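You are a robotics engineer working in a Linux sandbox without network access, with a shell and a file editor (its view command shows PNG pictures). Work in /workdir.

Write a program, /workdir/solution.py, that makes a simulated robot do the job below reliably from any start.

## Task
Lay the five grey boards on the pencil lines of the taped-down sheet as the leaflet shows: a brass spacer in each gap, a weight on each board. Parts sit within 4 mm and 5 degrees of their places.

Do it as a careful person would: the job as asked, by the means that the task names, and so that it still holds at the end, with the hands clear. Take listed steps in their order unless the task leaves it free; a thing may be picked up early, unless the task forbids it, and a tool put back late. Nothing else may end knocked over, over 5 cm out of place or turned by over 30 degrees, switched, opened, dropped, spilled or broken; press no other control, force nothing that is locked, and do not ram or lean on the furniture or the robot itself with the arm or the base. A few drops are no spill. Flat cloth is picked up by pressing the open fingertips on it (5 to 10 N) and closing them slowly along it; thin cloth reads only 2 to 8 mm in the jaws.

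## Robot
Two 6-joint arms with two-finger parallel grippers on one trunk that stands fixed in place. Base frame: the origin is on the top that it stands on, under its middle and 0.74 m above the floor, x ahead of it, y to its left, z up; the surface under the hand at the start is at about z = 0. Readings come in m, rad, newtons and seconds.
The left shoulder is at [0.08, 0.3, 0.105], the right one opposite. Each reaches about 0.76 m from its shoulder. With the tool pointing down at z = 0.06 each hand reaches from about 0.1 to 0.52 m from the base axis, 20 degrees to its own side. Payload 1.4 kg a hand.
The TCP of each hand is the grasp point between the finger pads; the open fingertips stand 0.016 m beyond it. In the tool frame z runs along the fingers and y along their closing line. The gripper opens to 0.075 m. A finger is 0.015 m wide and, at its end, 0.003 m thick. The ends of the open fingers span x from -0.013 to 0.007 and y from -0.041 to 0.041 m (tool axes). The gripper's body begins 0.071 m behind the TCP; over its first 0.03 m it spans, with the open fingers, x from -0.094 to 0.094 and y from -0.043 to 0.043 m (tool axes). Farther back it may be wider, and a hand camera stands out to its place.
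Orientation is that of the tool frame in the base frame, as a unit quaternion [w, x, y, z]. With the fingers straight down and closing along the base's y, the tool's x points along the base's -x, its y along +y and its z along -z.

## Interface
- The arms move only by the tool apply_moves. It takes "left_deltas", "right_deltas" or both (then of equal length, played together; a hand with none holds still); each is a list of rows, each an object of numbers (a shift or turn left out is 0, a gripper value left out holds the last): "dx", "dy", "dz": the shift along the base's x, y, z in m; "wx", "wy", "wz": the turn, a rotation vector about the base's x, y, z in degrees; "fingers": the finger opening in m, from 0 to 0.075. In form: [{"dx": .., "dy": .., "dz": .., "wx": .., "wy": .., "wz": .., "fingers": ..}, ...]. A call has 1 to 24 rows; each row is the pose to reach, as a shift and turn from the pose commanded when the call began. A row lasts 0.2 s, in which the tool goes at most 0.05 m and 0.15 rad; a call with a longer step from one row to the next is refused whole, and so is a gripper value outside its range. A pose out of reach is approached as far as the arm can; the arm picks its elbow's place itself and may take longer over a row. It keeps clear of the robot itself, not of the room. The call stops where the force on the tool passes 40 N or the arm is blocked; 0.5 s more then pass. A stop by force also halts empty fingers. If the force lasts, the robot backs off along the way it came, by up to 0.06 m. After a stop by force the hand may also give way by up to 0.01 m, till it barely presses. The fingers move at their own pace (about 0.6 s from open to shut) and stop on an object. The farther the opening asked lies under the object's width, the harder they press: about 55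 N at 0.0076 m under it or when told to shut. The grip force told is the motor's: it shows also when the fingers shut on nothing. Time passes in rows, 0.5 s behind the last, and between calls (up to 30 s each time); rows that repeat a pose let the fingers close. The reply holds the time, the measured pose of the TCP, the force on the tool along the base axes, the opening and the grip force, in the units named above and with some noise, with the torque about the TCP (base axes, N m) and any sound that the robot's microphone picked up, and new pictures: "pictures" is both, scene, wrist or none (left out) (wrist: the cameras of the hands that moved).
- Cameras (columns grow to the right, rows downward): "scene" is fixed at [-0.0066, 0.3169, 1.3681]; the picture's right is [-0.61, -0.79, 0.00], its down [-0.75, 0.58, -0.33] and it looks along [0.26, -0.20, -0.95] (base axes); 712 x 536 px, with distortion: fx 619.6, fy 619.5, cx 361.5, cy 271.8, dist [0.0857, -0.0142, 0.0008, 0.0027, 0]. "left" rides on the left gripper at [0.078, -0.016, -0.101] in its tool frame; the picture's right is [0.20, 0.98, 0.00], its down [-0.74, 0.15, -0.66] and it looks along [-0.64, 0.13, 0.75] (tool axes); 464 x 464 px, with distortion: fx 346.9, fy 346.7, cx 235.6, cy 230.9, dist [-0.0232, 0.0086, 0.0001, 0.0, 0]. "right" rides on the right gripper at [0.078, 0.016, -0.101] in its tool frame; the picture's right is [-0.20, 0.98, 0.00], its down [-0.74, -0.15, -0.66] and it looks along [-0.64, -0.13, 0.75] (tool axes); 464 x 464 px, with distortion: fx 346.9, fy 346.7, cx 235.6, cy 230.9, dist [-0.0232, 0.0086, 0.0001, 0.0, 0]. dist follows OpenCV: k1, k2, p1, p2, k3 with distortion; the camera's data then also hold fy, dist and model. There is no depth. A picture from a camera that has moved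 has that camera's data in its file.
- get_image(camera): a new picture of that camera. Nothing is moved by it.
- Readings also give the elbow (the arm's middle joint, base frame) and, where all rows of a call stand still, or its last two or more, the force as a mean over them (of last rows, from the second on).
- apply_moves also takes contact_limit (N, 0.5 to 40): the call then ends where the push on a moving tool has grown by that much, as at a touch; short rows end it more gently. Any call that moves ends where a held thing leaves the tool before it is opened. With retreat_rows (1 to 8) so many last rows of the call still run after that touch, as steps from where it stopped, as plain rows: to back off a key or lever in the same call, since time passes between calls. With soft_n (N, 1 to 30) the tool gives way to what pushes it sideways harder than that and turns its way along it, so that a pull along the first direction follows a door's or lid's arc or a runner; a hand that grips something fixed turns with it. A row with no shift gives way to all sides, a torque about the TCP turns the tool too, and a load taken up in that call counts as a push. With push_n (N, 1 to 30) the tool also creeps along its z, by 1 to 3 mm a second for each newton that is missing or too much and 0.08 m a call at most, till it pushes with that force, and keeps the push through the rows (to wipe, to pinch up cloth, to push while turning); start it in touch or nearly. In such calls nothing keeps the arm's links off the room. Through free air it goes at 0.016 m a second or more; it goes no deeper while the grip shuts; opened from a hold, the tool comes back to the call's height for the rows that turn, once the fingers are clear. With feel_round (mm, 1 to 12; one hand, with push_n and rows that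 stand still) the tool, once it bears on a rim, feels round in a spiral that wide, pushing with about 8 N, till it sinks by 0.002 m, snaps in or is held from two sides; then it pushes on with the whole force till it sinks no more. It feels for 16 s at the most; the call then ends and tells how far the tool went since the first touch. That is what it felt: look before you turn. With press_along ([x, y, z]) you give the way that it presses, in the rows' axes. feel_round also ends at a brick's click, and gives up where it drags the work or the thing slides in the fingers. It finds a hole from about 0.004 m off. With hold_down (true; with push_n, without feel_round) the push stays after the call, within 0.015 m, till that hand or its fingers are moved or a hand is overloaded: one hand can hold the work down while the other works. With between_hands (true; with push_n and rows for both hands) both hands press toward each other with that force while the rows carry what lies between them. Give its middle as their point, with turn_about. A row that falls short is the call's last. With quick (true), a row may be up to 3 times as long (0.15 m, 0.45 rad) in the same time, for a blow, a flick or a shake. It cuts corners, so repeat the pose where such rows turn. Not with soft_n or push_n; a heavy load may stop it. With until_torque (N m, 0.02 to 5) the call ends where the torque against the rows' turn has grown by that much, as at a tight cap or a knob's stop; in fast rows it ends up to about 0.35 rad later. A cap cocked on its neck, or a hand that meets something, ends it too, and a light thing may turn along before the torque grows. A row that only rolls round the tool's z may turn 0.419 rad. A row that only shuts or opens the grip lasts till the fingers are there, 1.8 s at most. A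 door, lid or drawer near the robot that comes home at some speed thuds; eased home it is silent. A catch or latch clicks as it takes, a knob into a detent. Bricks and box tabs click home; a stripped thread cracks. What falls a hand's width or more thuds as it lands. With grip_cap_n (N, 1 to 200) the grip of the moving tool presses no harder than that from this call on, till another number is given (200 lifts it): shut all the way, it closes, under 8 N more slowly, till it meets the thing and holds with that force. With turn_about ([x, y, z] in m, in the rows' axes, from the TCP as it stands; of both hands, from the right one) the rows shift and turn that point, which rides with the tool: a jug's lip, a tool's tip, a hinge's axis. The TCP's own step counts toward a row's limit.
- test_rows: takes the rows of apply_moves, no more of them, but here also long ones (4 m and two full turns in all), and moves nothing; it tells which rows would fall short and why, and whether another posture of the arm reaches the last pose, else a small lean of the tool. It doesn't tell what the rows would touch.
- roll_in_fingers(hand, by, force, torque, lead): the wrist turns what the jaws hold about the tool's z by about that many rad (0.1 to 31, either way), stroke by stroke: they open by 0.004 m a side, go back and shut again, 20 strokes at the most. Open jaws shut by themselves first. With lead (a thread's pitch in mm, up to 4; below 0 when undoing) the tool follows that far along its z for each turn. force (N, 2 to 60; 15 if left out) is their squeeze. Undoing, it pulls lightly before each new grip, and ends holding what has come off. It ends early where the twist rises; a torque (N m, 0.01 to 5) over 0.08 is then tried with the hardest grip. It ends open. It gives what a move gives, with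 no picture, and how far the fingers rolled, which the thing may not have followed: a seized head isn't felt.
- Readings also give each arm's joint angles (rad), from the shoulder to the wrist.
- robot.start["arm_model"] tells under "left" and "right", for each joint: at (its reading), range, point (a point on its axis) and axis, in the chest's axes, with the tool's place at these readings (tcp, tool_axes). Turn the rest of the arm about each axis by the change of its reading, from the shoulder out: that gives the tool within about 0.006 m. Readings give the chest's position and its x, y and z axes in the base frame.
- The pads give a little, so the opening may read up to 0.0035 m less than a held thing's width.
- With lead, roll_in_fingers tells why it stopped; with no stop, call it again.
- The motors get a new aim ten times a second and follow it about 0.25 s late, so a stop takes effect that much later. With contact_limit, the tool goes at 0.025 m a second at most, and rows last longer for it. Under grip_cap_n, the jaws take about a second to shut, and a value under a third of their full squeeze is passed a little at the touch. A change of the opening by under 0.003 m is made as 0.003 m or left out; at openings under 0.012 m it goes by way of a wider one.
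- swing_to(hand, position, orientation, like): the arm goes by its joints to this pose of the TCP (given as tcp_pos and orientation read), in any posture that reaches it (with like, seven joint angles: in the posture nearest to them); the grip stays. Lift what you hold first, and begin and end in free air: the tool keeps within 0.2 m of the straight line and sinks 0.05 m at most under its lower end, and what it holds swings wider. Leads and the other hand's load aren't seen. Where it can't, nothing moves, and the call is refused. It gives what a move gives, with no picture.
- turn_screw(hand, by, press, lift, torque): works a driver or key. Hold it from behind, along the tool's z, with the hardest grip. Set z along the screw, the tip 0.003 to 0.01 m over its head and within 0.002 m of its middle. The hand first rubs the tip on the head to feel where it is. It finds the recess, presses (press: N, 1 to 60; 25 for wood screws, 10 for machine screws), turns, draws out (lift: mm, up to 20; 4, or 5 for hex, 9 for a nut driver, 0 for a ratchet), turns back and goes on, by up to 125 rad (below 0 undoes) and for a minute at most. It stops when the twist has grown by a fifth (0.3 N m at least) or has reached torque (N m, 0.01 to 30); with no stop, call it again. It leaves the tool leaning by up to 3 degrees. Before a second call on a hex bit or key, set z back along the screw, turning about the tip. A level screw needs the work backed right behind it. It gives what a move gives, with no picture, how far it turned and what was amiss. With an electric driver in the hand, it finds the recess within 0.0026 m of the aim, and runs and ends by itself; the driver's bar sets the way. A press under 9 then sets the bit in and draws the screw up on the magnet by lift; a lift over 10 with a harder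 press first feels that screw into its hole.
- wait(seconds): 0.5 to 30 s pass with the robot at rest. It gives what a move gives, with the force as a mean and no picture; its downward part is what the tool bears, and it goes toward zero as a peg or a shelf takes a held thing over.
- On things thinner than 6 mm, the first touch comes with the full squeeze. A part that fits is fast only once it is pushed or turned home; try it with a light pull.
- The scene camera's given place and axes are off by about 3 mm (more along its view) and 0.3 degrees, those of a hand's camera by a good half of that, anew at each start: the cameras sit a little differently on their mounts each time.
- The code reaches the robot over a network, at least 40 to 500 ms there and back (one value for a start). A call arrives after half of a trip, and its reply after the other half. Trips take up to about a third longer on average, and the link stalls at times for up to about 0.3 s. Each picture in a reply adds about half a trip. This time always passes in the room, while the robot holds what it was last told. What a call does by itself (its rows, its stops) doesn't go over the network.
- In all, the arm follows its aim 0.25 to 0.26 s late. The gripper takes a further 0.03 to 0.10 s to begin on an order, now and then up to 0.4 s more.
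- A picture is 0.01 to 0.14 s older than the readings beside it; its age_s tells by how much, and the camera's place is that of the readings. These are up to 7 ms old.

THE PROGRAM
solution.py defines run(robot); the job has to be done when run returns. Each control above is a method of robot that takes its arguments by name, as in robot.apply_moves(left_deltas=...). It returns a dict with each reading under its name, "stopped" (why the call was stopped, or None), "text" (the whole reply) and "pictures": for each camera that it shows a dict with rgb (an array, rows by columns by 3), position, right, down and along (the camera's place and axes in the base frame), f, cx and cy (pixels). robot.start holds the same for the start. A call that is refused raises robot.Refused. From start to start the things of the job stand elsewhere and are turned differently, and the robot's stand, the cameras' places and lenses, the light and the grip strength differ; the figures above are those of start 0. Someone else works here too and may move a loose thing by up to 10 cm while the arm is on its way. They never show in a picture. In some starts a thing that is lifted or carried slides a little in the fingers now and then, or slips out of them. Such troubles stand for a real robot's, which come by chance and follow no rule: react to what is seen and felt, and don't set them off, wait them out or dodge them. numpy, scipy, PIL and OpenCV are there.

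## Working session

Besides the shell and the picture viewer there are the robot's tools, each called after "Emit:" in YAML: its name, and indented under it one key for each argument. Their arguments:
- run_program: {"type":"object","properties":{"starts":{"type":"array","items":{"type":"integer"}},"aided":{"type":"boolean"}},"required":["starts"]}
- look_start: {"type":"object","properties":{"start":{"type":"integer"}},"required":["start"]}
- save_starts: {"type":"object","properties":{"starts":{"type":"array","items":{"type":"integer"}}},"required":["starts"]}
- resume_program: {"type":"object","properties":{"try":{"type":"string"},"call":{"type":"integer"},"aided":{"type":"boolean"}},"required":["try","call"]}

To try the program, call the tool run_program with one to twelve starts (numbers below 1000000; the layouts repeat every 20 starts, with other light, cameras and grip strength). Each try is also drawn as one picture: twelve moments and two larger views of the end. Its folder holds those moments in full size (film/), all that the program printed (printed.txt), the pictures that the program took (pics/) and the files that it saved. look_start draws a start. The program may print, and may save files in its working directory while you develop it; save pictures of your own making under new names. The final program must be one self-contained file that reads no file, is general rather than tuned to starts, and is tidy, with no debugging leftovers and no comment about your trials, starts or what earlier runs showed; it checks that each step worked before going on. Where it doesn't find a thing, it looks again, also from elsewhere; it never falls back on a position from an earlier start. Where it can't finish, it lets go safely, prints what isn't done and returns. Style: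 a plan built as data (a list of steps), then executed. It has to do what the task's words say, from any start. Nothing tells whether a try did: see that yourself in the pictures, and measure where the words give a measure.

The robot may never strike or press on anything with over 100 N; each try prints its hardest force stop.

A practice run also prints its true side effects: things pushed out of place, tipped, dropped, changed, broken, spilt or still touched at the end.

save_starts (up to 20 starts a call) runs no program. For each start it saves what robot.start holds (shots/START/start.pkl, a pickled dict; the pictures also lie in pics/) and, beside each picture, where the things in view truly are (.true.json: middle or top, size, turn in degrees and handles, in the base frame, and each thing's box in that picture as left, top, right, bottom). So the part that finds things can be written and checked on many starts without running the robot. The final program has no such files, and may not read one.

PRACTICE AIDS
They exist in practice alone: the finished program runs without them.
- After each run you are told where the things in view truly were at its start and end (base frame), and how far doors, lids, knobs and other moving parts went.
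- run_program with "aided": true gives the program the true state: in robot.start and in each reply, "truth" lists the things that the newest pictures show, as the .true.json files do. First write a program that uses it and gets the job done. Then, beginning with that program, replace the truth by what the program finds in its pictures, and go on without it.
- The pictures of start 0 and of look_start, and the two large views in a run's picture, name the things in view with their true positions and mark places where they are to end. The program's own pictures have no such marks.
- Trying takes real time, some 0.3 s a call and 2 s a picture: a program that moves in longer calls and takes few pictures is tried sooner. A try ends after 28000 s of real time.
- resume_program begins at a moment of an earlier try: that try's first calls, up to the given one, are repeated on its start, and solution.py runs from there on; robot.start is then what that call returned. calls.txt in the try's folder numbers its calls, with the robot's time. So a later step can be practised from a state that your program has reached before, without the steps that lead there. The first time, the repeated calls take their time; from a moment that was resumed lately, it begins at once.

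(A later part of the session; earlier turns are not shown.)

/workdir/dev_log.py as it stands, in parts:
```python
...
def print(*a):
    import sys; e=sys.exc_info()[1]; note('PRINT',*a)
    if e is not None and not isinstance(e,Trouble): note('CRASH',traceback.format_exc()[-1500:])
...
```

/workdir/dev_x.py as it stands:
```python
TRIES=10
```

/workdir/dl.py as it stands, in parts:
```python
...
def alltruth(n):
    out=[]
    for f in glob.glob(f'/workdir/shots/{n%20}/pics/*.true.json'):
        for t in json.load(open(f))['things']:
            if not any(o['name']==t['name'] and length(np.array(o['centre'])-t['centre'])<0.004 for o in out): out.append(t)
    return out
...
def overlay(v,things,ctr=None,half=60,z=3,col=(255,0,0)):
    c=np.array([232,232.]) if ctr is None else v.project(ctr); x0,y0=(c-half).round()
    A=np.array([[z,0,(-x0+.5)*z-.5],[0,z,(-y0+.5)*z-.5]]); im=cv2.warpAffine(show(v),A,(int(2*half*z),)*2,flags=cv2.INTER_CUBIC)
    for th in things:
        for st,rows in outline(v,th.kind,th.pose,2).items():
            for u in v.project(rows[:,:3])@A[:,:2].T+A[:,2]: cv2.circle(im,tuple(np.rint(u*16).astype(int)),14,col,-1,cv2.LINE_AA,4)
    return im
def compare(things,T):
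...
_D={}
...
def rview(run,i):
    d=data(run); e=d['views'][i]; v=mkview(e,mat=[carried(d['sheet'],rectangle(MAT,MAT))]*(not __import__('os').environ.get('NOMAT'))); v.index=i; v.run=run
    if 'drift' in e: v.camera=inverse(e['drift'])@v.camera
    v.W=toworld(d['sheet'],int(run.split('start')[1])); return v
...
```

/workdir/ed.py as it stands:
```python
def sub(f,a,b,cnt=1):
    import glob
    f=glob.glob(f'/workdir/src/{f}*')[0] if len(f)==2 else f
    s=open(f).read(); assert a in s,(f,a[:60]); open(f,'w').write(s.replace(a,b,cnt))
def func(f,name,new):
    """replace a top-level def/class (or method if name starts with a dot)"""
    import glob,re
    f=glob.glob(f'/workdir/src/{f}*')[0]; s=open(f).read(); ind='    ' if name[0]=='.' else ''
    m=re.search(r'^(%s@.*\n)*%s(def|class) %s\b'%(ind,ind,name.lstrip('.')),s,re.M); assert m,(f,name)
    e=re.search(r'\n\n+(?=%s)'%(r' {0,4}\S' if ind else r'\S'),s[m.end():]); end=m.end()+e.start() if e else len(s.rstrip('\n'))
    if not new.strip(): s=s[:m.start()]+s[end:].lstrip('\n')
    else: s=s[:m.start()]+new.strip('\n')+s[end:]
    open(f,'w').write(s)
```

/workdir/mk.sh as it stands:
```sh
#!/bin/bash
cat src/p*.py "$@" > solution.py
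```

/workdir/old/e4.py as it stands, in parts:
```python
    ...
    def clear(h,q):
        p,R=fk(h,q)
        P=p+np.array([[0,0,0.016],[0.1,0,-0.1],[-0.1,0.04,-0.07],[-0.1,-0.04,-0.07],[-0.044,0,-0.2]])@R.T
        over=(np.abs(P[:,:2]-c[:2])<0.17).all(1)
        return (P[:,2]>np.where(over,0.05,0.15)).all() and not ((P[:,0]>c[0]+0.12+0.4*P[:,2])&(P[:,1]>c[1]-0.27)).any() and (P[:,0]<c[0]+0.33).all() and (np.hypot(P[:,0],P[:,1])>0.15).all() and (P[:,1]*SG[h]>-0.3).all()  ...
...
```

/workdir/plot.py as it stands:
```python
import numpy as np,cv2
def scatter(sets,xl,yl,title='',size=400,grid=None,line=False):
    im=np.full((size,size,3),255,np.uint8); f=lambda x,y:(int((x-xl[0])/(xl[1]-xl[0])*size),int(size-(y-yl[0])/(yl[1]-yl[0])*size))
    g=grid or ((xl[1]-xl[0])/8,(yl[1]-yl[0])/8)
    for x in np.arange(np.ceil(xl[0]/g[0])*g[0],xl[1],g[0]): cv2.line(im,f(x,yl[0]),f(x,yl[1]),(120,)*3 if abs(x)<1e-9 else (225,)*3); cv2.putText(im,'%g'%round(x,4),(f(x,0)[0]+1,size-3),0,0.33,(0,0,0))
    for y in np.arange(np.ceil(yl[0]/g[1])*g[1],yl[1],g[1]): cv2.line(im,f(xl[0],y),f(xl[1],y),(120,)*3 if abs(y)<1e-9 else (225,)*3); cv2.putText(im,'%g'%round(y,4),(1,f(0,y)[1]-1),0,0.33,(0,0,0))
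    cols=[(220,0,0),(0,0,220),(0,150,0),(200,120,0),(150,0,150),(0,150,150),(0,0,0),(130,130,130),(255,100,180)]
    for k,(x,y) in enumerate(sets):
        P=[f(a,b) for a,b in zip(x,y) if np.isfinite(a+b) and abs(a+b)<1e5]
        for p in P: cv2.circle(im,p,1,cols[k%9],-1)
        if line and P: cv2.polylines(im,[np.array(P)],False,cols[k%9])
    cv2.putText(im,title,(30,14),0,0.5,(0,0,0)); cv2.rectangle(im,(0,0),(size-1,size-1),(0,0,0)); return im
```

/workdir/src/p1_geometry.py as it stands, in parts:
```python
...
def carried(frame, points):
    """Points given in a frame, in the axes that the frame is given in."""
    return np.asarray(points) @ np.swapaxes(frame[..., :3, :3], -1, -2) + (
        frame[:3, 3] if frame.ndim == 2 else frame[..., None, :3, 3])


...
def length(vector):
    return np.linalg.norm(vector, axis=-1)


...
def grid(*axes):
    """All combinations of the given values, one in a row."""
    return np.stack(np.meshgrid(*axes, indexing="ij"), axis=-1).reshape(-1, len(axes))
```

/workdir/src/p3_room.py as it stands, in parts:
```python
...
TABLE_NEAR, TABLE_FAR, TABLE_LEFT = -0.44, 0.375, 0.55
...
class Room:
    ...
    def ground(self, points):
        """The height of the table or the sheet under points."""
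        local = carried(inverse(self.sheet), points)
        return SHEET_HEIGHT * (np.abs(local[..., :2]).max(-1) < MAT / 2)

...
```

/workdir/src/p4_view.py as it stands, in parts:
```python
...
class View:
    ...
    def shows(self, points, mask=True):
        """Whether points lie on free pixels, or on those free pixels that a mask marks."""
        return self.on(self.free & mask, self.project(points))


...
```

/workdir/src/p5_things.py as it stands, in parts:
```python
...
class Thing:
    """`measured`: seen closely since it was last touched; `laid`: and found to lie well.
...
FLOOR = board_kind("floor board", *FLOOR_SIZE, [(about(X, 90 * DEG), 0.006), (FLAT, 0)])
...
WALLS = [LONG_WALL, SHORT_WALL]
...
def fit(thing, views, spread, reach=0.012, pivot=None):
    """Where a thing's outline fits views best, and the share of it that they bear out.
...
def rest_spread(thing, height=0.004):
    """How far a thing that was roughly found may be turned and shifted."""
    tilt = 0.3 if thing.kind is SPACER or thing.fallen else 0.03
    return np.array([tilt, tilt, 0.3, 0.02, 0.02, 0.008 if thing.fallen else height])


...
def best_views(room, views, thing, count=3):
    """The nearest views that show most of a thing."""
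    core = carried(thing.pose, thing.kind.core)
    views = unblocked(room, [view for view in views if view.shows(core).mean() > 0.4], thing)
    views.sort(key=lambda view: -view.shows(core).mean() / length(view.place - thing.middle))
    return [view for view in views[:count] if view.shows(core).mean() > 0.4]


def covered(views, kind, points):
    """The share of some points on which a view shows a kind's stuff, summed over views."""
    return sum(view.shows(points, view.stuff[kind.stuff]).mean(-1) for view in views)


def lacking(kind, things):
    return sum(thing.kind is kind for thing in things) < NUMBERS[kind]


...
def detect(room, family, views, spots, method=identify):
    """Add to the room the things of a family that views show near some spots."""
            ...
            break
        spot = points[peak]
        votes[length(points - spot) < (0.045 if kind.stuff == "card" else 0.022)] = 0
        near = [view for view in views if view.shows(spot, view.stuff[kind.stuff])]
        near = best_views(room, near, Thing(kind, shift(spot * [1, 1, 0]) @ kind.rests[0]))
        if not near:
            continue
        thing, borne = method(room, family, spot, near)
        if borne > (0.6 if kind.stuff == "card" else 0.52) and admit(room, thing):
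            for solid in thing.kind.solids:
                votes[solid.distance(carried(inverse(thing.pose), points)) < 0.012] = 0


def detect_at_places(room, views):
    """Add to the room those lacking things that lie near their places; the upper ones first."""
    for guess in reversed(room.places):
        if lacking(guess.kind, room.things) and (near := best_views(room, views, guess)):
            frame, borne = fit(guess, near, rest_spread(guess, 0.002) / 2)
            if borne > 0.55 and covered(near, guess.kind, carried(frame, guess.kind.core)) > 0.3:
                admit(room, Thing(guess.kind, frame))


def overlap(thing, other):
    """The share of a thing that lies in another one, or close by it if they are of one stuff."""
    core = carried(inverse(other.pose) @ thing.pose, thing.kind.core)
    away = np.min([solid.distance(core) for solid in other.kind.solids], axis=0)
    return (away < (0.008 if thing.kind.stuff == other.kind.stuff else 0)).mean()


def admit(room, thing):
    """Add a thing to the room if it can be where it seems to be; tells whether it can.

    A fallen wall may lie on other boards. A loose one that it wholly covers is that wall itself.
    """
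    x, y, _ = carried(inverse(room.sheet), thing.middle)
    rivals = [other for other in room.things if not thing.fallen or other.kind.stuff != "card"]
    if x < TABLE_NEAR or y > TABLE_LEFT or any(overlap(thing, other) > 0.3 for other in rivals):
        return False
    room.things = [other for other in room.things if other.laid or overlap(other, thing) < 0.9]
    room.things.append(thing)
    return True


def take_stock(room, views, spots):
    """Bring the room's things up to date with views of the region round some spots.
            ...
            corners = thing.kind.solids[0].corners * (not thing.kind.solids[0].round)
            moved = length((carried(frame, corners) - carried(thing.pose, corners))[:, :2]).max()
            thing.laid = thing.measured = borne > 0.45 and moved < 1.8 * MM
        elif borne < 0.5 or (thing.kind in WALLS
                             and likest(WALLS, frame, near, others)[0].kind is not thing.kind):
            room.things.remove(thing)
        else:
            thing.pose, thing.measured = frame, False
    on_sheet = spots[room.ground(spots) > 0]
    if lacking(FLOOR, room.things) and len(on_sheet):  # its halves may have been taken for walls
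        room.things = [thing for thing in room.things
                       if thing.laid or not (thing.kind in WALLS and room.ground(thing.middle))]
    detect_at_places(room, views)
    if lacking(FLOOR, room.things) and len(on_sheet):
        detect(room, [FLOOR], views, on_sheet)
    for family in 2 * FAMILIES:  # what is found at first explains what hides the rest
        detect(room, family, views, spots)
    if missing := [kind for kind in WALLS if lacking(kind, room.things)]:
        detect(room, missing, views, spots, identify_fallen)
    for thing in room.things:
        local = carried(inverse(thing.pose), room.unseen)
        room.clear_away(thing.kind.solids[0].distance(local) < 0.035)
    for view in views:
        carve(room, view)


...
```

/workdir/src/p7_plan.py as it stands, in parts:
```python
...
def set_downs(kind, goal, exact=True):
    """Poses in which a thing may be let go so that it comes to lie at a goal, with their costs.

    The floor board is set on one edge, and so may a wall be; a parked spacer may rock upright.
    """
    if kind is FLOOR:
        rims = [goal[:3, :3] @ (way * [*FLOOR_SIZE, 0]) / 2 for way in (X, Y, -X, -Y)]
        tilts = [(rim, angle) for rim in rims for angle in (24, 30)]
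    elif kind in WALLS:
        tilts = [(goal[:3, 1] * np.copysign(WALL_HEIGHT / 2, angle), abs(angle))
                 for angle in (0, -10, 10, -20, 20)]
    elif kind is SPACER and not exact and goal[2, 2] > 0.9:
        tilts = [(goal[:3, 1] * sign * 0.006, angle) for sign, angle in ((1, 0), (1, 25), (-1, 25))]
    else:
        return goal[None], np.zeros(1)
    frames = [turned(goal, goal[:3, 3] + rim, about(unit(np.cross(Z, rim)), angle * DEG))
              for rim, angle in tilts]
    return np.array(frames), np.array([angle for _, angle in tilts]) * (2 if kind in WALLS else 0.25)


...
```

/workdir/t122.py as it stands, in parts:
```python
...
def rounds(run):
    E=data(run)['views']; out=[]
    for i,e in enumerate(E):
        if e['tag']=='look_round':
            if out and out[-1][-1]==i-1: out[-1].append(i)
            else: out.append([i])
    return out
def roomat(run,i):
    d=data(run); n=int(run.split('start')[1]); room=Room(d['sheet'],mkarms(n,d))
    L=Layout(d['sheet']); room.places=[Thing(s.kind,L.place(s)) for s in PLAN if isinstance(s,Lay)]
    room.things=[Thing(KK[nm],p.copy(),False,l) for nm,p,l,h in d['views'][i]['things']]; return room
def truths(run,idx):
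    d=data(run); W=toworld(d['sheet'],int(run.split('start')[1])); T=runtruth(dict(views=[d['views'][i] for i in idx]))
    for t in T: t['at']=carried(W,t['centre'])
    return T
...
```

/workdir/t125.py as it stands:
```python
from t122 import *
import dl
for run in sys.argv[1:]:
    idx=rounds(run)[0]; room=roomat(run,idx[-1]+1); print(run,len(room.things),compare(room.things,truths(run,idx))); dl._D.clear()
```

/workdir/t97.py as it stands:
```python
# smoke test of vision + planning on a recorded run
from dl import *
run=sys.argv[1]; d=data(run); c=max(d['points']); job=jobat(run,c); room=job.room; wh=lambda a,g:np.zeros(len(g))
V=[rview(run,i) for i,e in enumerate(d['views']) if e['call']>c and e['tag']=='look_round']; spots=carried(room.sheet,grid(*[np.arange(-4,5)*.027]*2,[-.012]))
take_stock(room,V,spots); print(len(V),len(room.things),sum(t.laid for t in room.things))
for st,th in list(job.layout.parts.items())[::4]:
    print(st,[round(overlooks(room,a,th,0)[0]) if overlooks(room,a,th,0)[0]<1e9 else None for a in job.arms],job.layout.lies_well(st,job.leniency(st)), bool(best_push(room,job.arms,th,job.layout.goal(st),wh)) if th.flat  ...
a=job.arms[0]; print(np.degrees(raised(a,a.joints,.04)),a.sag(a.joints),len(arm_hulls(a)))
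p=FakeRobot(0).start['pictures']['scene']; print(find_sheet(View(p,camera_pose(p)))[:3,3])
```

```bash
cd /workdir && OMP_NUM_THREADS=1 python t125.py 034_start208 034_start225 024_start154 034_start249 036_start204; python - <<'E'
from dl import *
for n in range(20):
    T=alltruth(n); print(n,[(t['name'][:4],t['centre'][:2],t['yaw'],t['tilt']) for t in T if 'six' in t['name'] or 'floor' in t['name']])
print(sorted({t['name'] for n in range(20) for t in alltruth(n)}))
E
cat > t140.py <<'E'
# best views of each thing of a kind after the first survey
from t122 import *
import dl
ims=[]
for run in sys.argv[2:]:
    dl._D.clear(); idx=rounds(run)[0]; room=roomat(run,idx[-1]+1); V=[rview(run,i) for i in idx]
    for th in room.things:
        if th.kind.name==sys.argv[1]:
            near=best_views(room,V,th); print(run,(th.middle*1e3).round(),'%.2f'%fit(th,near,rest_spread(th))[1]); ims.append(np.vstack([overlay(v,[th],th.middle,120,1.25) for v in (near*3)[:3]]))
cv2.imwrite('v/a.png',np.hstack(ims)[...,::-1])
E
OMP_NUM_THREADS=1 python t140.py 'floor board' 036_start236 034_start208 034_start225
```

```text
034_start208 16 spacer [ 2.1 -3.7 -3.2] 2 0; EXTRA long wall [ -73. -517.   19.]; EXTRA floor board [-114.  465.    7.]
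034_start225 15 spacer [ 2.7  2.3 -2.9] 1 0; EXTRA floor board [142. 785.  57.]
0 [('grey', [0.515, -0.3], 0.0, 90), ('six-', [0.33, -0.475], -180.0, 90)]
1 [('grey', [0.515, -0.2], 0.0, 90), ('six-', [0.33, -0.375], -180.0, 90)]
2 [('grey', [0.515, -0.2], 0.0, 90), ('six-', [0.33, -0.375], -180.0, 90)]
3 [('grey', [0.515, -0.2], 0.0, 90), ('six-', [0.33, -0.375], -180.0, 90)]
4 [('grey', [0.465, -0.35], 0.0, 90), ('six-', [0.28, -0.525], -180.0, 90)]
5 [('grey', [0.515, -0.1], 0.0, 90), ('six-', [0.33, -0.275], -180.0, 90)]
6 [('grey', [0.365, -0.2], 0.0, 90)]
7 [('grey', [0.465, -0.15], 0.0, 90), ('six-', [0.28, -0.325], -180.0, 90)]
8 [('grey', [0.515, -0.3], 0.0, 90), ('six-', [0.33, -0.475], -180.0, 90)]
9 [('grey', [0.515, -0.3], 0.0, 90), ('six-', [0.33, -0.475], -180.0, 90)]
10 [('grey', [0.515, -0.35], 0.0, 90), ('six-', [0.33, -0.525], -180.0, 90)]
11 [('grey', [0.515, -0.1], 0.0, 90), ('six-', [0.33, -0.275], -180.0, 90)]
12 [('grey', [0.515, -0.3], 0.0, 90), ('six-', [0.33, -0.475], -180.0, 90)]
13 [('grey', [0.515, -0.1], 0.0, 90), ('six-', [0.33, -0.275], -180.0, 90)]
14 [('grey', [0.515, -0.2], 0.0, 90), ('six-', [0.33, -0.375], -180.0, 90)]
15 [('grey', [0.515, -0.3], 0.0, 90), ('six-', [0.33, -0.475], -180.0, 90)]
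16 [('grey', [0.418, -0.25], 0.0, 87), ('six-', [0.23, -0.425], -180.0, 90)]
17 [('grey', [0.415, -0.15], 0.0, 90)]
18 [('grey', [0.465, -0.3], 0.0, 90)]
19 [('grey', [0.515, -0.1], 0.0, 90), ('six-', [0.33, -0.275], -180.0, 90)]
['brass spacer', 'grey floor board', 'large iron weight', 'leaflet', 'long wall board', 'pressing pad', 'short wall board', 'six-sided bottom board', 'small iron weight', 'small wall board']
036_start236 [ 431. -235.   59.] 0.90
036_start236 [ 62. 651.  57.] 0.17
034_start208 [ 517. -305.   61.] 0.80
034_start208 [-114.  465.    7.] 0.50
034_start225 [ 515. -104.   62.] 0.69
034_start225 [142. 785.  57.] 0.54Traceback (most recent call last):
  File "/workdir/t125.py", line 4, in <module>
    idx=rounds(run)[0]; room=roomat(run,idx[-1]+1); print(run,len(room.things),compare(room.things,truths(run,idx))); dl._D.clear()
        ~~~~~~^^^^^
  File "/workdir/t122.py", line 4, in rounds
    E=data(run)['views']; out=[]
      ~~~~^^^^^
  File "/workdir/dl.py", line 84, in data
    if run not in _D: _D[run]=pickle.load(open(f,'rb') if os.path.exists(f) else gzip.open(f[:-8]+'small.gz'))
                                                                                 ~~~~~~~~~^^^^^^^^^^^^^^^^^^^
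    binary_file = GzipFile(filename, gz_mode, compresslevel)
    fileobj = self.myfileobj = builtins.open(filename, mode or 'rb')
                               ~~~~~~~~~~~~~^^^^^^^^^^^^^^^^^^^^^^^^
FileNotFoundError: [Errno 2] No such file or directory: '/workdir/runs/024_start154/small.gz'
```

View /workdir/v/a.png

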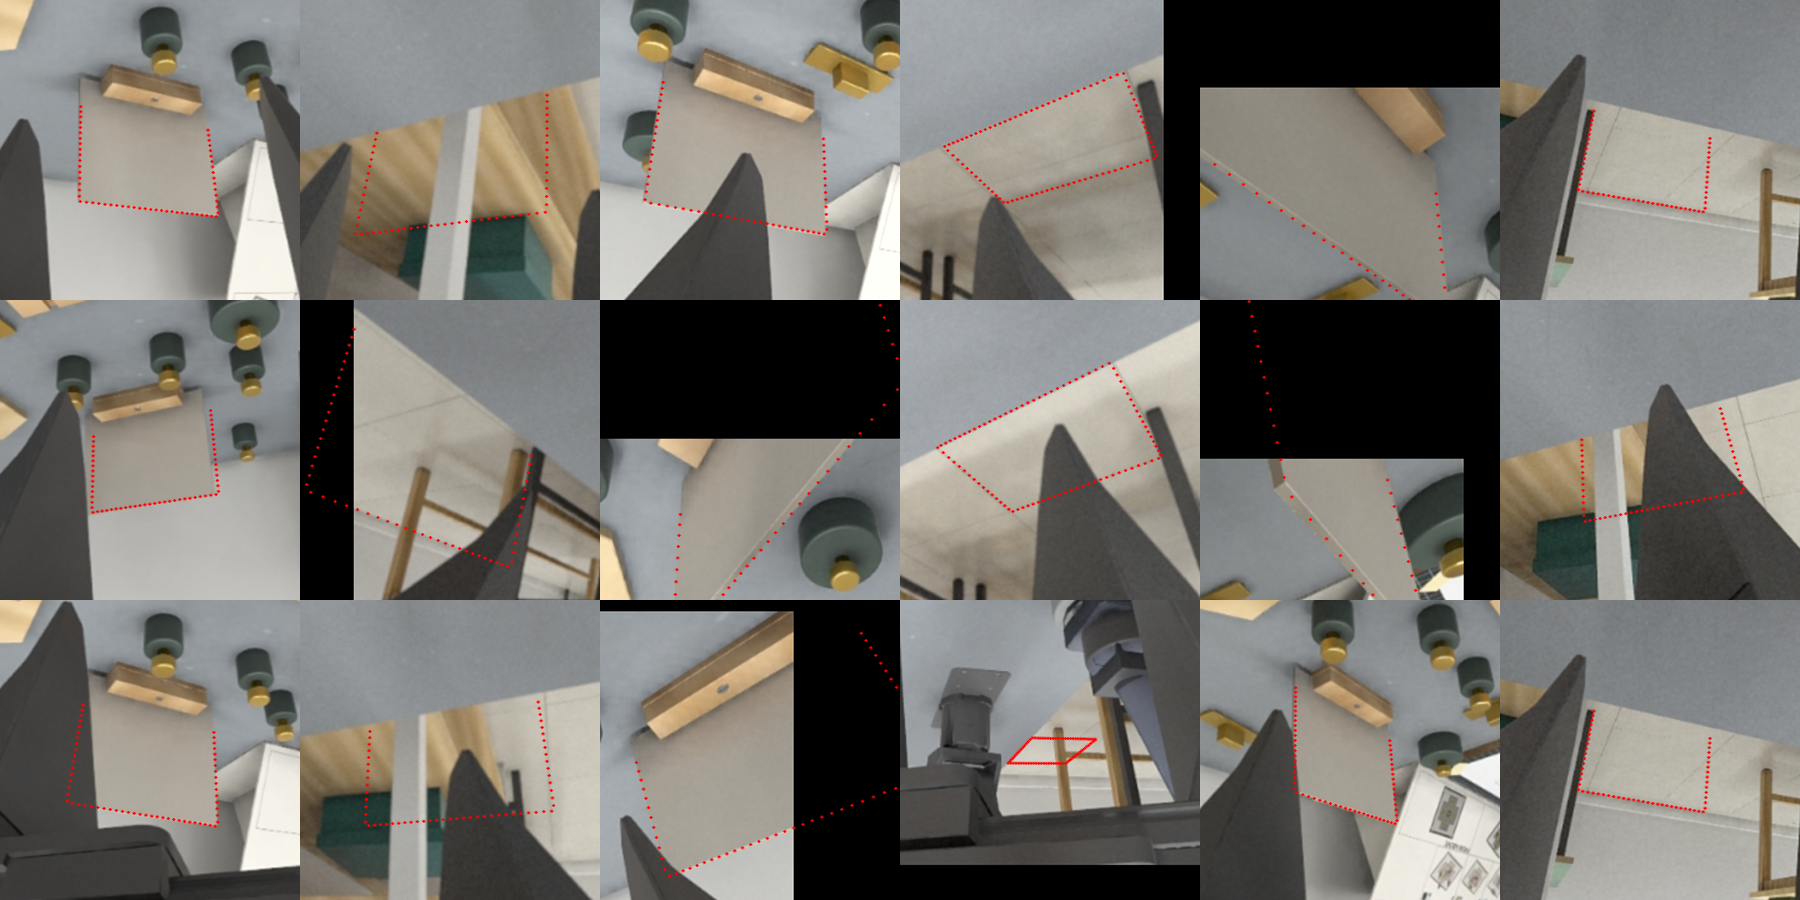

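```bash
cd /workdir && python - <<'E'
from ed import *
func('p5','detect_at_places','''def detect_at_places(room, views, least):
    """Add to the room the things that lie near their places, if views bear them out so well."""
    for guess in reversed(room.places):
        taken = any(overlap(guess, thing) > 0.3 for thing in room.things)
        if not taken and (near := best_views(room, views, guess)):
            frame, borne = fit(guess, near, rest_spread(guess, 0.002) / 2)
            if borne > least and covered(near, guess.kind, carried(frame, guess.kind.core)) > 0.3:
                admit(room, Thing(guess.kind, frame))


def detect_floor(room, views, spots):
    """Seek the floor board on the sheet; this comes first, for its halves look like walls."""
    on_sheet = [thing for thing in room.things if room.ground(thing.middle)]
    if room.ground(spots).any() and lacking(FLOOR, on_sheet):
        doubtful = [thing for thing in on_sheet if thing.kind in WALLS and not thing.laid]
        room.things = [thing for thing in room.things if thing not in doubtful]
        detect(room, [FLOOR], views, spots[room.ground(spots) > 0])
''')
sub('p5','''    on_sheet = spots[room.ground(spots) > 0]
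    if lacking(FLOOR, room.things) and len(on_sheet):  # its halves may have been taken for walls
        room.things = [thing for thing in room.things
                       if thing.laid or not (thing.kind in WALLS and room.ground(thing.middle))]
    detect_at_places(room, views)
    if lacking(FLOOR, room.things) and len(on_sheet):
        detect(room, [FLOOR], views, on_sheet)
''','''    detect_at_places(room, views, 0.65)
    detect_floor(room, views, spots)
''')
sub('p5','''        detect(room, family, views, spots)
    if missing''','''        detect(room, family, views, spots)
    detect_at_places(room, views, 0.52)
    if missing''')
sub('p5','''        if borne > (0.6 if kind.stuff == "card" else 0.52) and admit(room, thing):
''','''        if borne < (0.6 if kind.stuff == "card" else 0.52):
            continue
        near = best_views(room, views, thing) or near
        if fit(thing, near, rest_spread(thing))[1] > 0.35 and admit(room, thing):
''')
sub('p5','''    if x < TABLE_NEAR or y > TABLE_LEFT or any(overlap(thing, other) > 0.3 for other in rivals):
''','''    beyond = x < TABLE_NEAR or y > TABLE_LEFT - 0.02
    if beyond or any(overlap(thing, other) > 0.3 for other in rivals):
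''')
E
cat > t141.py <<'E'
# replay the first survey of runs and compare with the truth
from t122 import *
import dl
dl.carve=lambda *a:None
for run in sys.argv[1:]:
    dl._D.clear(); idx=rounds(run)[0]; room=roomat(run,idx[0]); V=[rview(run,i) for i in idx]; t0=time.time()
    spots=grid(np.arange(-.08,.7,.03),np.arange(-.6,.7,.03),[0]); spots=spots[sum(v.shows(spots)&(length(v.place-spots)<.4) for v in V)>1]
    take_stock(room,V,spots); print(run,'%.0fs'%(time.time()-t0),len(room.things),[x for x in compare(room.things,truths(run,idx)).split('; ') if x[:1].isupper()],flush=True)
E
export OMP_NUM_THREADS=1; R=($(ls runs/0{29,34,35,36}*/data.pkl | cut -d/ -f2)); (python t141.py ${R[@]:0:15} & python t141.py ${R[@]:15}; wait) | grep -v " 14 \[\]"; python t137.py 036_start236 036_start246
```

```text
029_start166 23s 14 ['MISS long wall board [0.322, 0.49, 0.021]', 'EXTRA short wall [330. 484.  22.]']
035_start243 24s 14 ['MISS long wall board [0.472, 0.49, 0.021]', 'EXTRA short wall [481. 488.  22.]']
029_start169 13s 12 ['MISS grey floor board [0.515, -0.3, 0.061]', 'MISS small iron weight [0.13, -0.348, 0.022]']
029_start170 18s 10 ['MISS long wall board [0.472, 0.34, 0.021]', 'MISS long wall board [0.47, 0.248, 0.021]', 'MISS short wall board [0.326, 0.336, 0.021]', 'MISS short wall board [0.322, 0.248, 0.021]']
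036_start200 13s 12 ['MISS small iron weight [0.58, -0.19, 0.022]', 'MISS small iron weight [0.589, -0.29, 0.022]']
036_start210 13s 13 ['MISS small iron weight [0.683, -0.296, 0.022]']
036_start219 13s 13 ['MISS brass spacer [0.172, -0.074, 0.012]']
036_start246 12s 13 ['MISS large iron weight [0.522, -0.161, 0.022]']
036_start236 33 34s 
036_start246 33 36s 151 miss short wall [-98.  -1.]; 151A miss short wall [-98.  -1.]Traceback (most recent call last):
  File "/workdir/t141.py", line 6, in <module>
    dl._D.clear(); idx=rounds(run)[0]; room=roomat(run,idx[0]); V=[rview(run,i) for i in idx]; t0=time.time()
                                                                   ~~~~~^^^^^^^
  File "/workdir/dl.py", line 87, in rview
    d=data(run); e=d['views'][i]; v=mkview(e,mat=[carried(d['sheet'],rectangle(MAT,MAT))]*(not __import__('os').environ.get('NOMAT'))); v.index=i; v.run=run
                                    ~~~~~~^^^^^^^^^^^^^^^^^^^^^^^^^^^^^^^^^^^^^^^^^^^^^^^^^^^^^^^^^^^^^^^^^^^^^^^^^^^^^^^^^^^^^^^^^^^^
  File "/workdir/dl.py", line 16, in mkview
    p=dict(e['picture'],rgb=cv2.imdecode(e['picture']['rgb'],1)); v=View(p,e['camera'],e['white'] if white is None else white,e['hand'],mat=mat); v.tag=e['tag']; v.name=e['name']; v.e=e; return v
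                            ~~~~~~~~~~~~^^^^^^^^^^^^^^^^^^^^^^^
cv2.error: OpenCV(4.12.0) /io/opencv/modules/imgcodecs/src/loadsave.cpp:1266: error: (-215:Assertion failed) !buf.empty() in function 'imdecode_'
```

```bash
cd /workdir && export OMP_NUM_THREADS=1; sed -i 's/<.4) for v in V)>1\]/<.6) for v in V)>0]/' t141.py; (python t141.py 036_start200 036_start210 034_start208 034_start225 & python t141.py 036_start219 036_start246 034_start249 034_start237 034_start260; wait)
```

```text
036_start219 14s 14 []
036_start200 14s 14 []
036_start210 14s 14 []
036_start246 16s 14 []
034_start208 14s 14 []
034_start249 15s 13 ['MISS small iron weight [0.13, -0.348, 0.022]']
034_start225 18s 14 []
034_start237 23s 14 []
034_start260 16s 14 []
```

```bash
cd /workdir && python ev.py 036_start219 | cut -c1-170; python t74.py 036 2>&1 | tail -12 | cut -c1-200
```

```text
 stock14
107 flboM: Rc11t30w2 l47(.89,2mm,1°) w2.0 put l49(.81,12mm,4°) => 2.91 [-1.5 11.5 0.2] [0.6 0.5 -4.4]
136 flboM: l51(.74,1mm,0°) pushL[010]t0 l53(.91,1mm,0°) => 0.51 [-1.6 -1.2 -0.1] [0.2 0.1 -0.2]
152 flboM: l55(.92,1mm,0°) pushL[-100]t4 l57(.87,2mm,0°) => 0.59 [2.0 -1.2 -0.1] [0.2 0.2 0.0]
169 flboM: l59(.82,1mm,0°) pushL[100]t20 l61(.88,0mm,0°) => 0.32 [0.4 -1.2 -0.1] [0.2 0.1 0.2]
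186 laweM: Lc2t20w18 l63(.91,1mm,2°) w17.2 p65(.86,2mm,1°) p66(.87,1mm,1°) put l67(.87,1mm,1°) => 0.13 [-0.5 -0.1 0.2] [0.0 0.5 -0.1]
207 lowaR: Lc12t20w50 l69(.91,1mm,0°) w49.3 p71(.73,1mm,0°) p72(.77,0mm,0°) put l73(.80,2mm,0°) => 0.85 [2.3 0.5 0.0] [0.0 0.1 0.4]
229 lowaR: l75(.79,0mm,0°) pushL[100]t4 l77(.84,1mm,0°) => 0.71 [-0.8 0.7 0.1] [-0.2 0.3 -0.2]
244 lowaL: Lc13t20w50 l79(.93,1mm,0°) w49.3 p81(.80,1mm,0°) p82(.75,0mm,0°) put l83(.78,0mm,0°) => 0.06 [-0.1 -0.1 0.1] [-0.1 0.3 -0.1]
267 shwaF: Lc33t10w50 l85(.95,1mm,1°) w49.7 p87(.78,0mm,0°) p88(.72,0mm,0°) put l89(.83,2mm,0°) => 0.75 [1.8 0.4 0.0] [0.0 0.0 -0.2]
288 shwaF: l91(.72,4mm,1°) pushL[100]t4 l93(.77,1mm,1°) => 0.52 [-1.0 -0.1 0.1] [-0.1 0.8 0.6]
305 shwaN: Lc11t1w50 l95(.94,1mm,1°) w49.6 p97(.73,1mm,0°) p98(.76,0mm,0°) put l99(.83,0mm,0°) => 0.23 [-0.0 -0.1 0.1] [0.3 -0.2 0.1]
328 REVIEW stock14 flagged
334 spF: Lc9t35w26 l104(.78,3mm,2°) w25.5 p106(.78,2mm,1°) p107(.64,1mm,1°) put l108(.82,2mm,2°) => 0.84 [1.2 2.0 -0.1] [1.8 -1.3 -0.4]
358 spF: Lc11t45w26 l110(.89,1mm,2°) w25.2 p112(.64,0mm,4°) p113(.30,1mm,1°) put l114(.85,2mm,3°) => 0.86 [0.3 2.3 -0.1] [1.6 -1.9 -0.4]
384 spF: Lc12t30w26 l116(.87,2mm,2°) w25.5 p118(.88,1mm,1°) p119(.83,0mm,0°) put l120(.85,3mm,2°) => 1.14 [-0.5 3.4 0.1] [1.4 -1.0 -0.6]
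407 spF: Lc11t44w26 l122(.89,1mm,2°) w25.2 p124(.58,2mm,3°) p125(.41,1mm,1°) put l126(.84,1mm,2°) => 0.56 [0.0 1.1 -0.2] [1.5 -1.4 -0.6]
431 spL: Lc4t28w12 l128(.74,2mm,1°) w11.6 p130(.84,1mm,1°) p131(.84,0mm,0°) put l132(.89,2mm,1°) => 0.44 [1.6 -0.3 0.2] [0.2 0.9 0.5]
454 spR: Lc6t28w12 l134(.91,2mm,1°) w11.6 p136(.25,0mm,0°) p136(.63,2mm,3°) p136(.68,0mm,2°) p136(.76,2mm,2°) p137(.78,1mm,1°) put l138(.89,2mm,3°) => 0.90 [-2.3 0.8 -0.0
477 spR: Lc8t9w12 l140(.89,0mm,3°) w11.6 p142(.82,1mm,1°) p143(.78,0mm,0°) put l144(.90,1mm,3°) => 0.67 [-0.0 0.7 -0.1] [2.5 0.1 -0.2]
498 spN: Lc25t17w12 l146(.87,10mm,1°) w11.6 p148(.85,2mm,1°) p149(.83,0mm,1°) put l150(.89,0mm,1°) => 0.13 [0.3 -0.4 0.0] [0.0 -0.5 0.5]
520 REVIEW stock14 flagged 5 7 10 11 l155(.80,3mm,2°) => 1.52 [-2.1 4.5 0.2] [0.2 -0.3 1.5]
530 lowaR: l157(.88,1mm,0°) pushL[010]t14 l159(.81,0mm,0°) => 0.51 [-1.8 -0.3 0.0] [-0.0 0.3 -0.1] l161(.82,3mm,0°) => 1.11 [0.0 4.0 0.1] [0.0 0.4 0.7]
552 shwaF: l163(.86,1mm,1°) pushL[010]t14 l165(.82,1mm,0°) => 0.21 [-0.9 -0.5 0.2] [-0.2 0.4 0.2]
570 REVIEW stock14 flagged 10 11 12 l170(.88,2mm,2°) => 0.17 [-0.2 0.1 -0.1] [1.2 -0.6 -0.2] l172(.91,3mm,1°) => 0.54 [1.8 -0.6 -0.4] [1.9 0.3 0.5] l174(.90,2mm,3°) => 0.
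589 REVIEW stock14 flagged 10 11 12 l179(.87,0mm,1°) => 0.25 [-0.3 0.2 -0.1] [1.5 -1.3 -0.2] l181(.89,0mm,3°) => 0.56 [1.9 -0.7 -0.8] [-0.7 0.1 0.3] l183(.89,0mm,0°) => 0
608 smweF: Lc2t30w18 l185(.90,1mm,4°) w16.9 p187(.83,3mm,2°) p188(.76,0mm,0°) put l189(.81,2mm,2°) => 0.59 [1.1 2.1 -0.1] [-0.5 0.4 -1.8]
632 smweL: Lc3t30w18 l191(.88,1mm,5°) w16.9 p193(.80,2mm,2°) p194(.80,0mm,1°) put l195(.80,2mm,3°) => 0.41 [1.7 0.2 -0.1] [-0.3 0.3 -2.9]
655 smweR: Rc3t38w18 l197(.92,2mm,3°) w16.9 p199(.68,1mm,1°) p200(.74,1mm,0°) put l201(.73,0mm,5°) => 0.09 [0.2 0.3 0.0] [0.2 0.1 -4.9]
679 smweN: Rc5t39w18 l203(.91,1mm,1°) w16.9 p205(.72,2mm,2°) p206(.64,1mm,2°) put l207(.73,2mm,5°) => 0.52 [1.7 -1.2 -0.1] [0.3 0.1 4.7]
705 REVIEW stock14 flagged 10 11 12 l213(.88,0mm,1°) => 0.19 [-0.3 -0.2 0.0] [1.0 -1.2 -0.0] l215(.89,0mm,2°) => 0.53 [1.8 -0.7 -0.8] [0.8 -0.0 0.2] l217(.91,0mm,0°) => 0
                fbom    lwem    lwar    lwal    swaf    swan    sspf    sspl    sspr    sspn    swef    swel    swer    swen
036_start204 1.0/1.5 0.0/0.6 2.2/2.3 1.0/0.9 1.0/0.5 3.0/3.4 1.0/1.6 1.0/1.8 1.0/1.9 2.8/2.5 1.4/0.4 1.4/1.5 2.0/2.2 1.0/0.8
036_start207 0.0/1.0 1.0/1.2 2.2/1.9 2.2/2.7 2.0/2.9 1.0/0.2 1.4/2.1 2.0/2.0 1.4/1.6 0.0/0.3 1.4/1.6 2.2/1.3 0.0/0.4 2.0/1.9
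036_start219 1.0/1.3 0.0/0.3 2.2/2.0 0.0/0.2 1.0/0.9 1.0/0.9 1.0/0.5 1.4/2.2 1.0/0.9 0.0/0.3 2.2/2.6 1.0/1.8 0.0/0.3 2.2/2.2
036_start233 1.0/0.8 0.0/0.4 3.2/2.8 1.0/0.7 1.0/1.3 2.2/1.4 0.0/0.8 1.0/1.7 3.2/3.2 1.0/1.2 1.0/1.7 1.0/1.2 2.2/2.6 2.8/2.7
036_start236 1.0/1.3 0.0/0.6 3.0/2.5 2.2/2.2 0.0/0.8 2.0/2.9 1.0/0.8 1.0/1.2 2.2/2.4 1.0/0.9 2.0/1.3 2.0/1.9 1.0/0.9 0.0/0.5
036_start246 1.4/1.4 1.0/0.4 2.2/2.2 1.0/0.4 1.4/1.6 2.2/2.0 1.0/1.1 1.4/1.4 1.0/1.2 1.4/1.4 1.0/1.1 1.4/1.4 1.0/0.6 1.4/0.7
  mean along    -0.5     0.0    -0.3     0.0    -0.7    -0.3    -0.5     0.7    -0.5     0.5     0.2     0.0     0.0     0.5
    sd along     0.5     0.0     1.1     0.6     0.5     0.5     0.5     0.5     1.0     0.8     1.2     1.2     0.6     1.4
    mean out    -0.5     0.0     2.2     1.2     0.5     1.8    -0.2     0.5     1.2     0.5     0.3     0.5    -0.5     0.5
      sd out     0.5     0.6     0.7     0.7     0.8     0.7     0.7     1.0     0.9     1.0     0.9     1.0     1.1     1.0
```

```bash
cd /workdir && export OMP_NUM_THREADS=1; ./mk.sh dev_log.py dev_x.py; (python t96.py 9 12 2 | tail -3 | cut -c1-200 & python t97.py 036_start219 | cut -c1-200; wait); python -c "import solution"; awk 'length>100{print FILENAME": "FNR}' src/*.py; mkdir -p old/src_0104d && cp src/*.py old/src_0104d/; rm -rf runs/00[0-9]_*/pics runs/01*/pics
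```

```text
4 14 11
lay floor board (middle) [7, 17] True False
lay short wall (far) [5, 17] True True
lay spacer (right) [1, 7] True 
lay small weight (right) [1, 7] True 
[-16.49 -10.53 106.2   82.48  75.59  37.32] [-0.  0. -0.  0. -0. -0.] 11
[0.37 0.06 0.01]
9  fboR22 lweR2 lwaL11 lwaL11 swaL12 swaL10 sspR4 sspR5 sspR4 sspR37 sweL2 sweL2 sweR1 swe- 14s
11  fboR10 lweL2 lwaL11 lwaL13 swaL11 swaL11 sspL3 sspL3 sspL5 sspR17L2 sweL1 sweL1 sweL3 sweR12 26s
src/p7_plan.py: 160
```

```bash
cd /workdir && python - <<'E'
from ed import *
sub('p7','''    return np.array(frames), np.array([angle for _, angle in tilts]) * (2 if kind in WALLS else 0.25)''','''    cost = 2 if kind in WALLS else 0.25
    return np.array(frames), cost * np.array([angle for _, angle in tilts])''')
E
cat t96.py; ./mk.sh dev_log.py dev_x.py
```

```text
# offline planning over true layouts (optionally with things shifted at random)
from dl import *
wh=lambda a,g:np.zeros(len(g))
def layout(n,rng=None):
    job=Job(FakeRobot(n)); sheet=shift(*SHEETS[n%20],SHEET_HEIGHT); room=job.room=Room(sheet,job.arms); job.layout=Layout(sheet)
    ref=jobat('026_start149',691) if not hasattr(layout,'ref') else layout.ref; layout.ref=ref
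    for a,b in zip(job.arms,ref.arms):
        a.sight=b.sight; a.joints=a.aim=rest_posture(a)
        if rng: a.errors=USUAL_ERRORS+ERROR_SPREAD*np.clip(rng.normal(size=ERROR_SPREAD.shape),-1.7,1.7)*[[1],[0],[0],[0],[.5],[1]]
        a.tool=a.tool_at(a.joints)
    for t in alltruth(n):
        if t['name'] not in KN: continue
        k=KN[t['name']]; R=about(Z,(t['yaw']+90)*DEG)
        if k is FLOOR: R=R@about(X,90*DEG)
        th=Thing(k,pose(R)); th.pose[:3,3]+=t['centre']-bbmid(th); room.things.append(th)
    c=ROOM_CORNER+CELL*grid(*map(np.arange,ROOM_CELLS))-sheet[:3,3]*[1,1,0]
    full=(c[:,0]>.262+(c[:,2]-.133)*.45)&(abs(c[:,1]-.03)<.21)&(c[:,2]<.28)|(abs(c[:,0]+.045)<.012)&(abs(c[:,1]+.535)<.065)&(c[:,2]<.12)|(c[:,1]<-.65)&(c[:,2]<.1)
    room.full=full.reshape(ROOM_CELLS)
    for th in room.things if rng else ():
        for _ in range(10*(th.kind.stuff!='card')):
            P=shift(about(Z,rng.uniform(0,7))@X*rng.uniform(.02,.1))@th.pose@pose(about(Z,rng.uniform(0,7))); P[2,3]=0; pts=balls_on(Thing(th.kind,P).hulls())[:,:3]*[1,1,0]+.01*Z
            if room.clearance(pts,th).min()>.006 and room.intrusion(pts+.05*Z,.02)==0: th.pose=P; break
    return job
def plan(job):
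    s=''
    for step in [x for x in PLAN if isinstance(x,Lay)]:
        goal=job.layout.goal(step); s+=' '+step.kind.name[0]+step.kind.name.split()[-1][:2]
        for _ in range(4):
            things=[t for t in job.room.things if t.kind is step.kind and not t.laid]; things=[t for t in things if job.room.ground(t.middle)] or things
            if not things: s+='-'; th=Thing(step.kind,goal); job.room.things.append(th); break
            try: m=best_move(job.room,job.arms,things,goal,wh)
            except Trouble: th=things[0]; s+='NOWAY%s'%(th.middle[:2]*1e3).round(); break
            th=m.thing; s+='%s%.0f'%(m.arm.name[0].upper(),m.cost)
            w=best_way(job.room,m.arm,m.arm.solve(standoff(m.arm,m.tool)[None])[0][0],m.grip.opening)[0]
            if w>60: s+='(way%.0f)'%w
            if m.cost>60: s+='%s'%(th.middle[:2]*1e3).round()
            th.pose=m.goal
            if m.final: break
        th.pose=goal; th.laid=True; job.layout.parts[step]=th
    return s
if __name__=='__main__':
    for n in range(*map(int,sys.argv[1:4])):
        t=time.time(); print(n,plan(layout(n,np.random.default_rng(n) if n>=20 else None)),'%.0fs'%(time.time()-t),flush=True)
```

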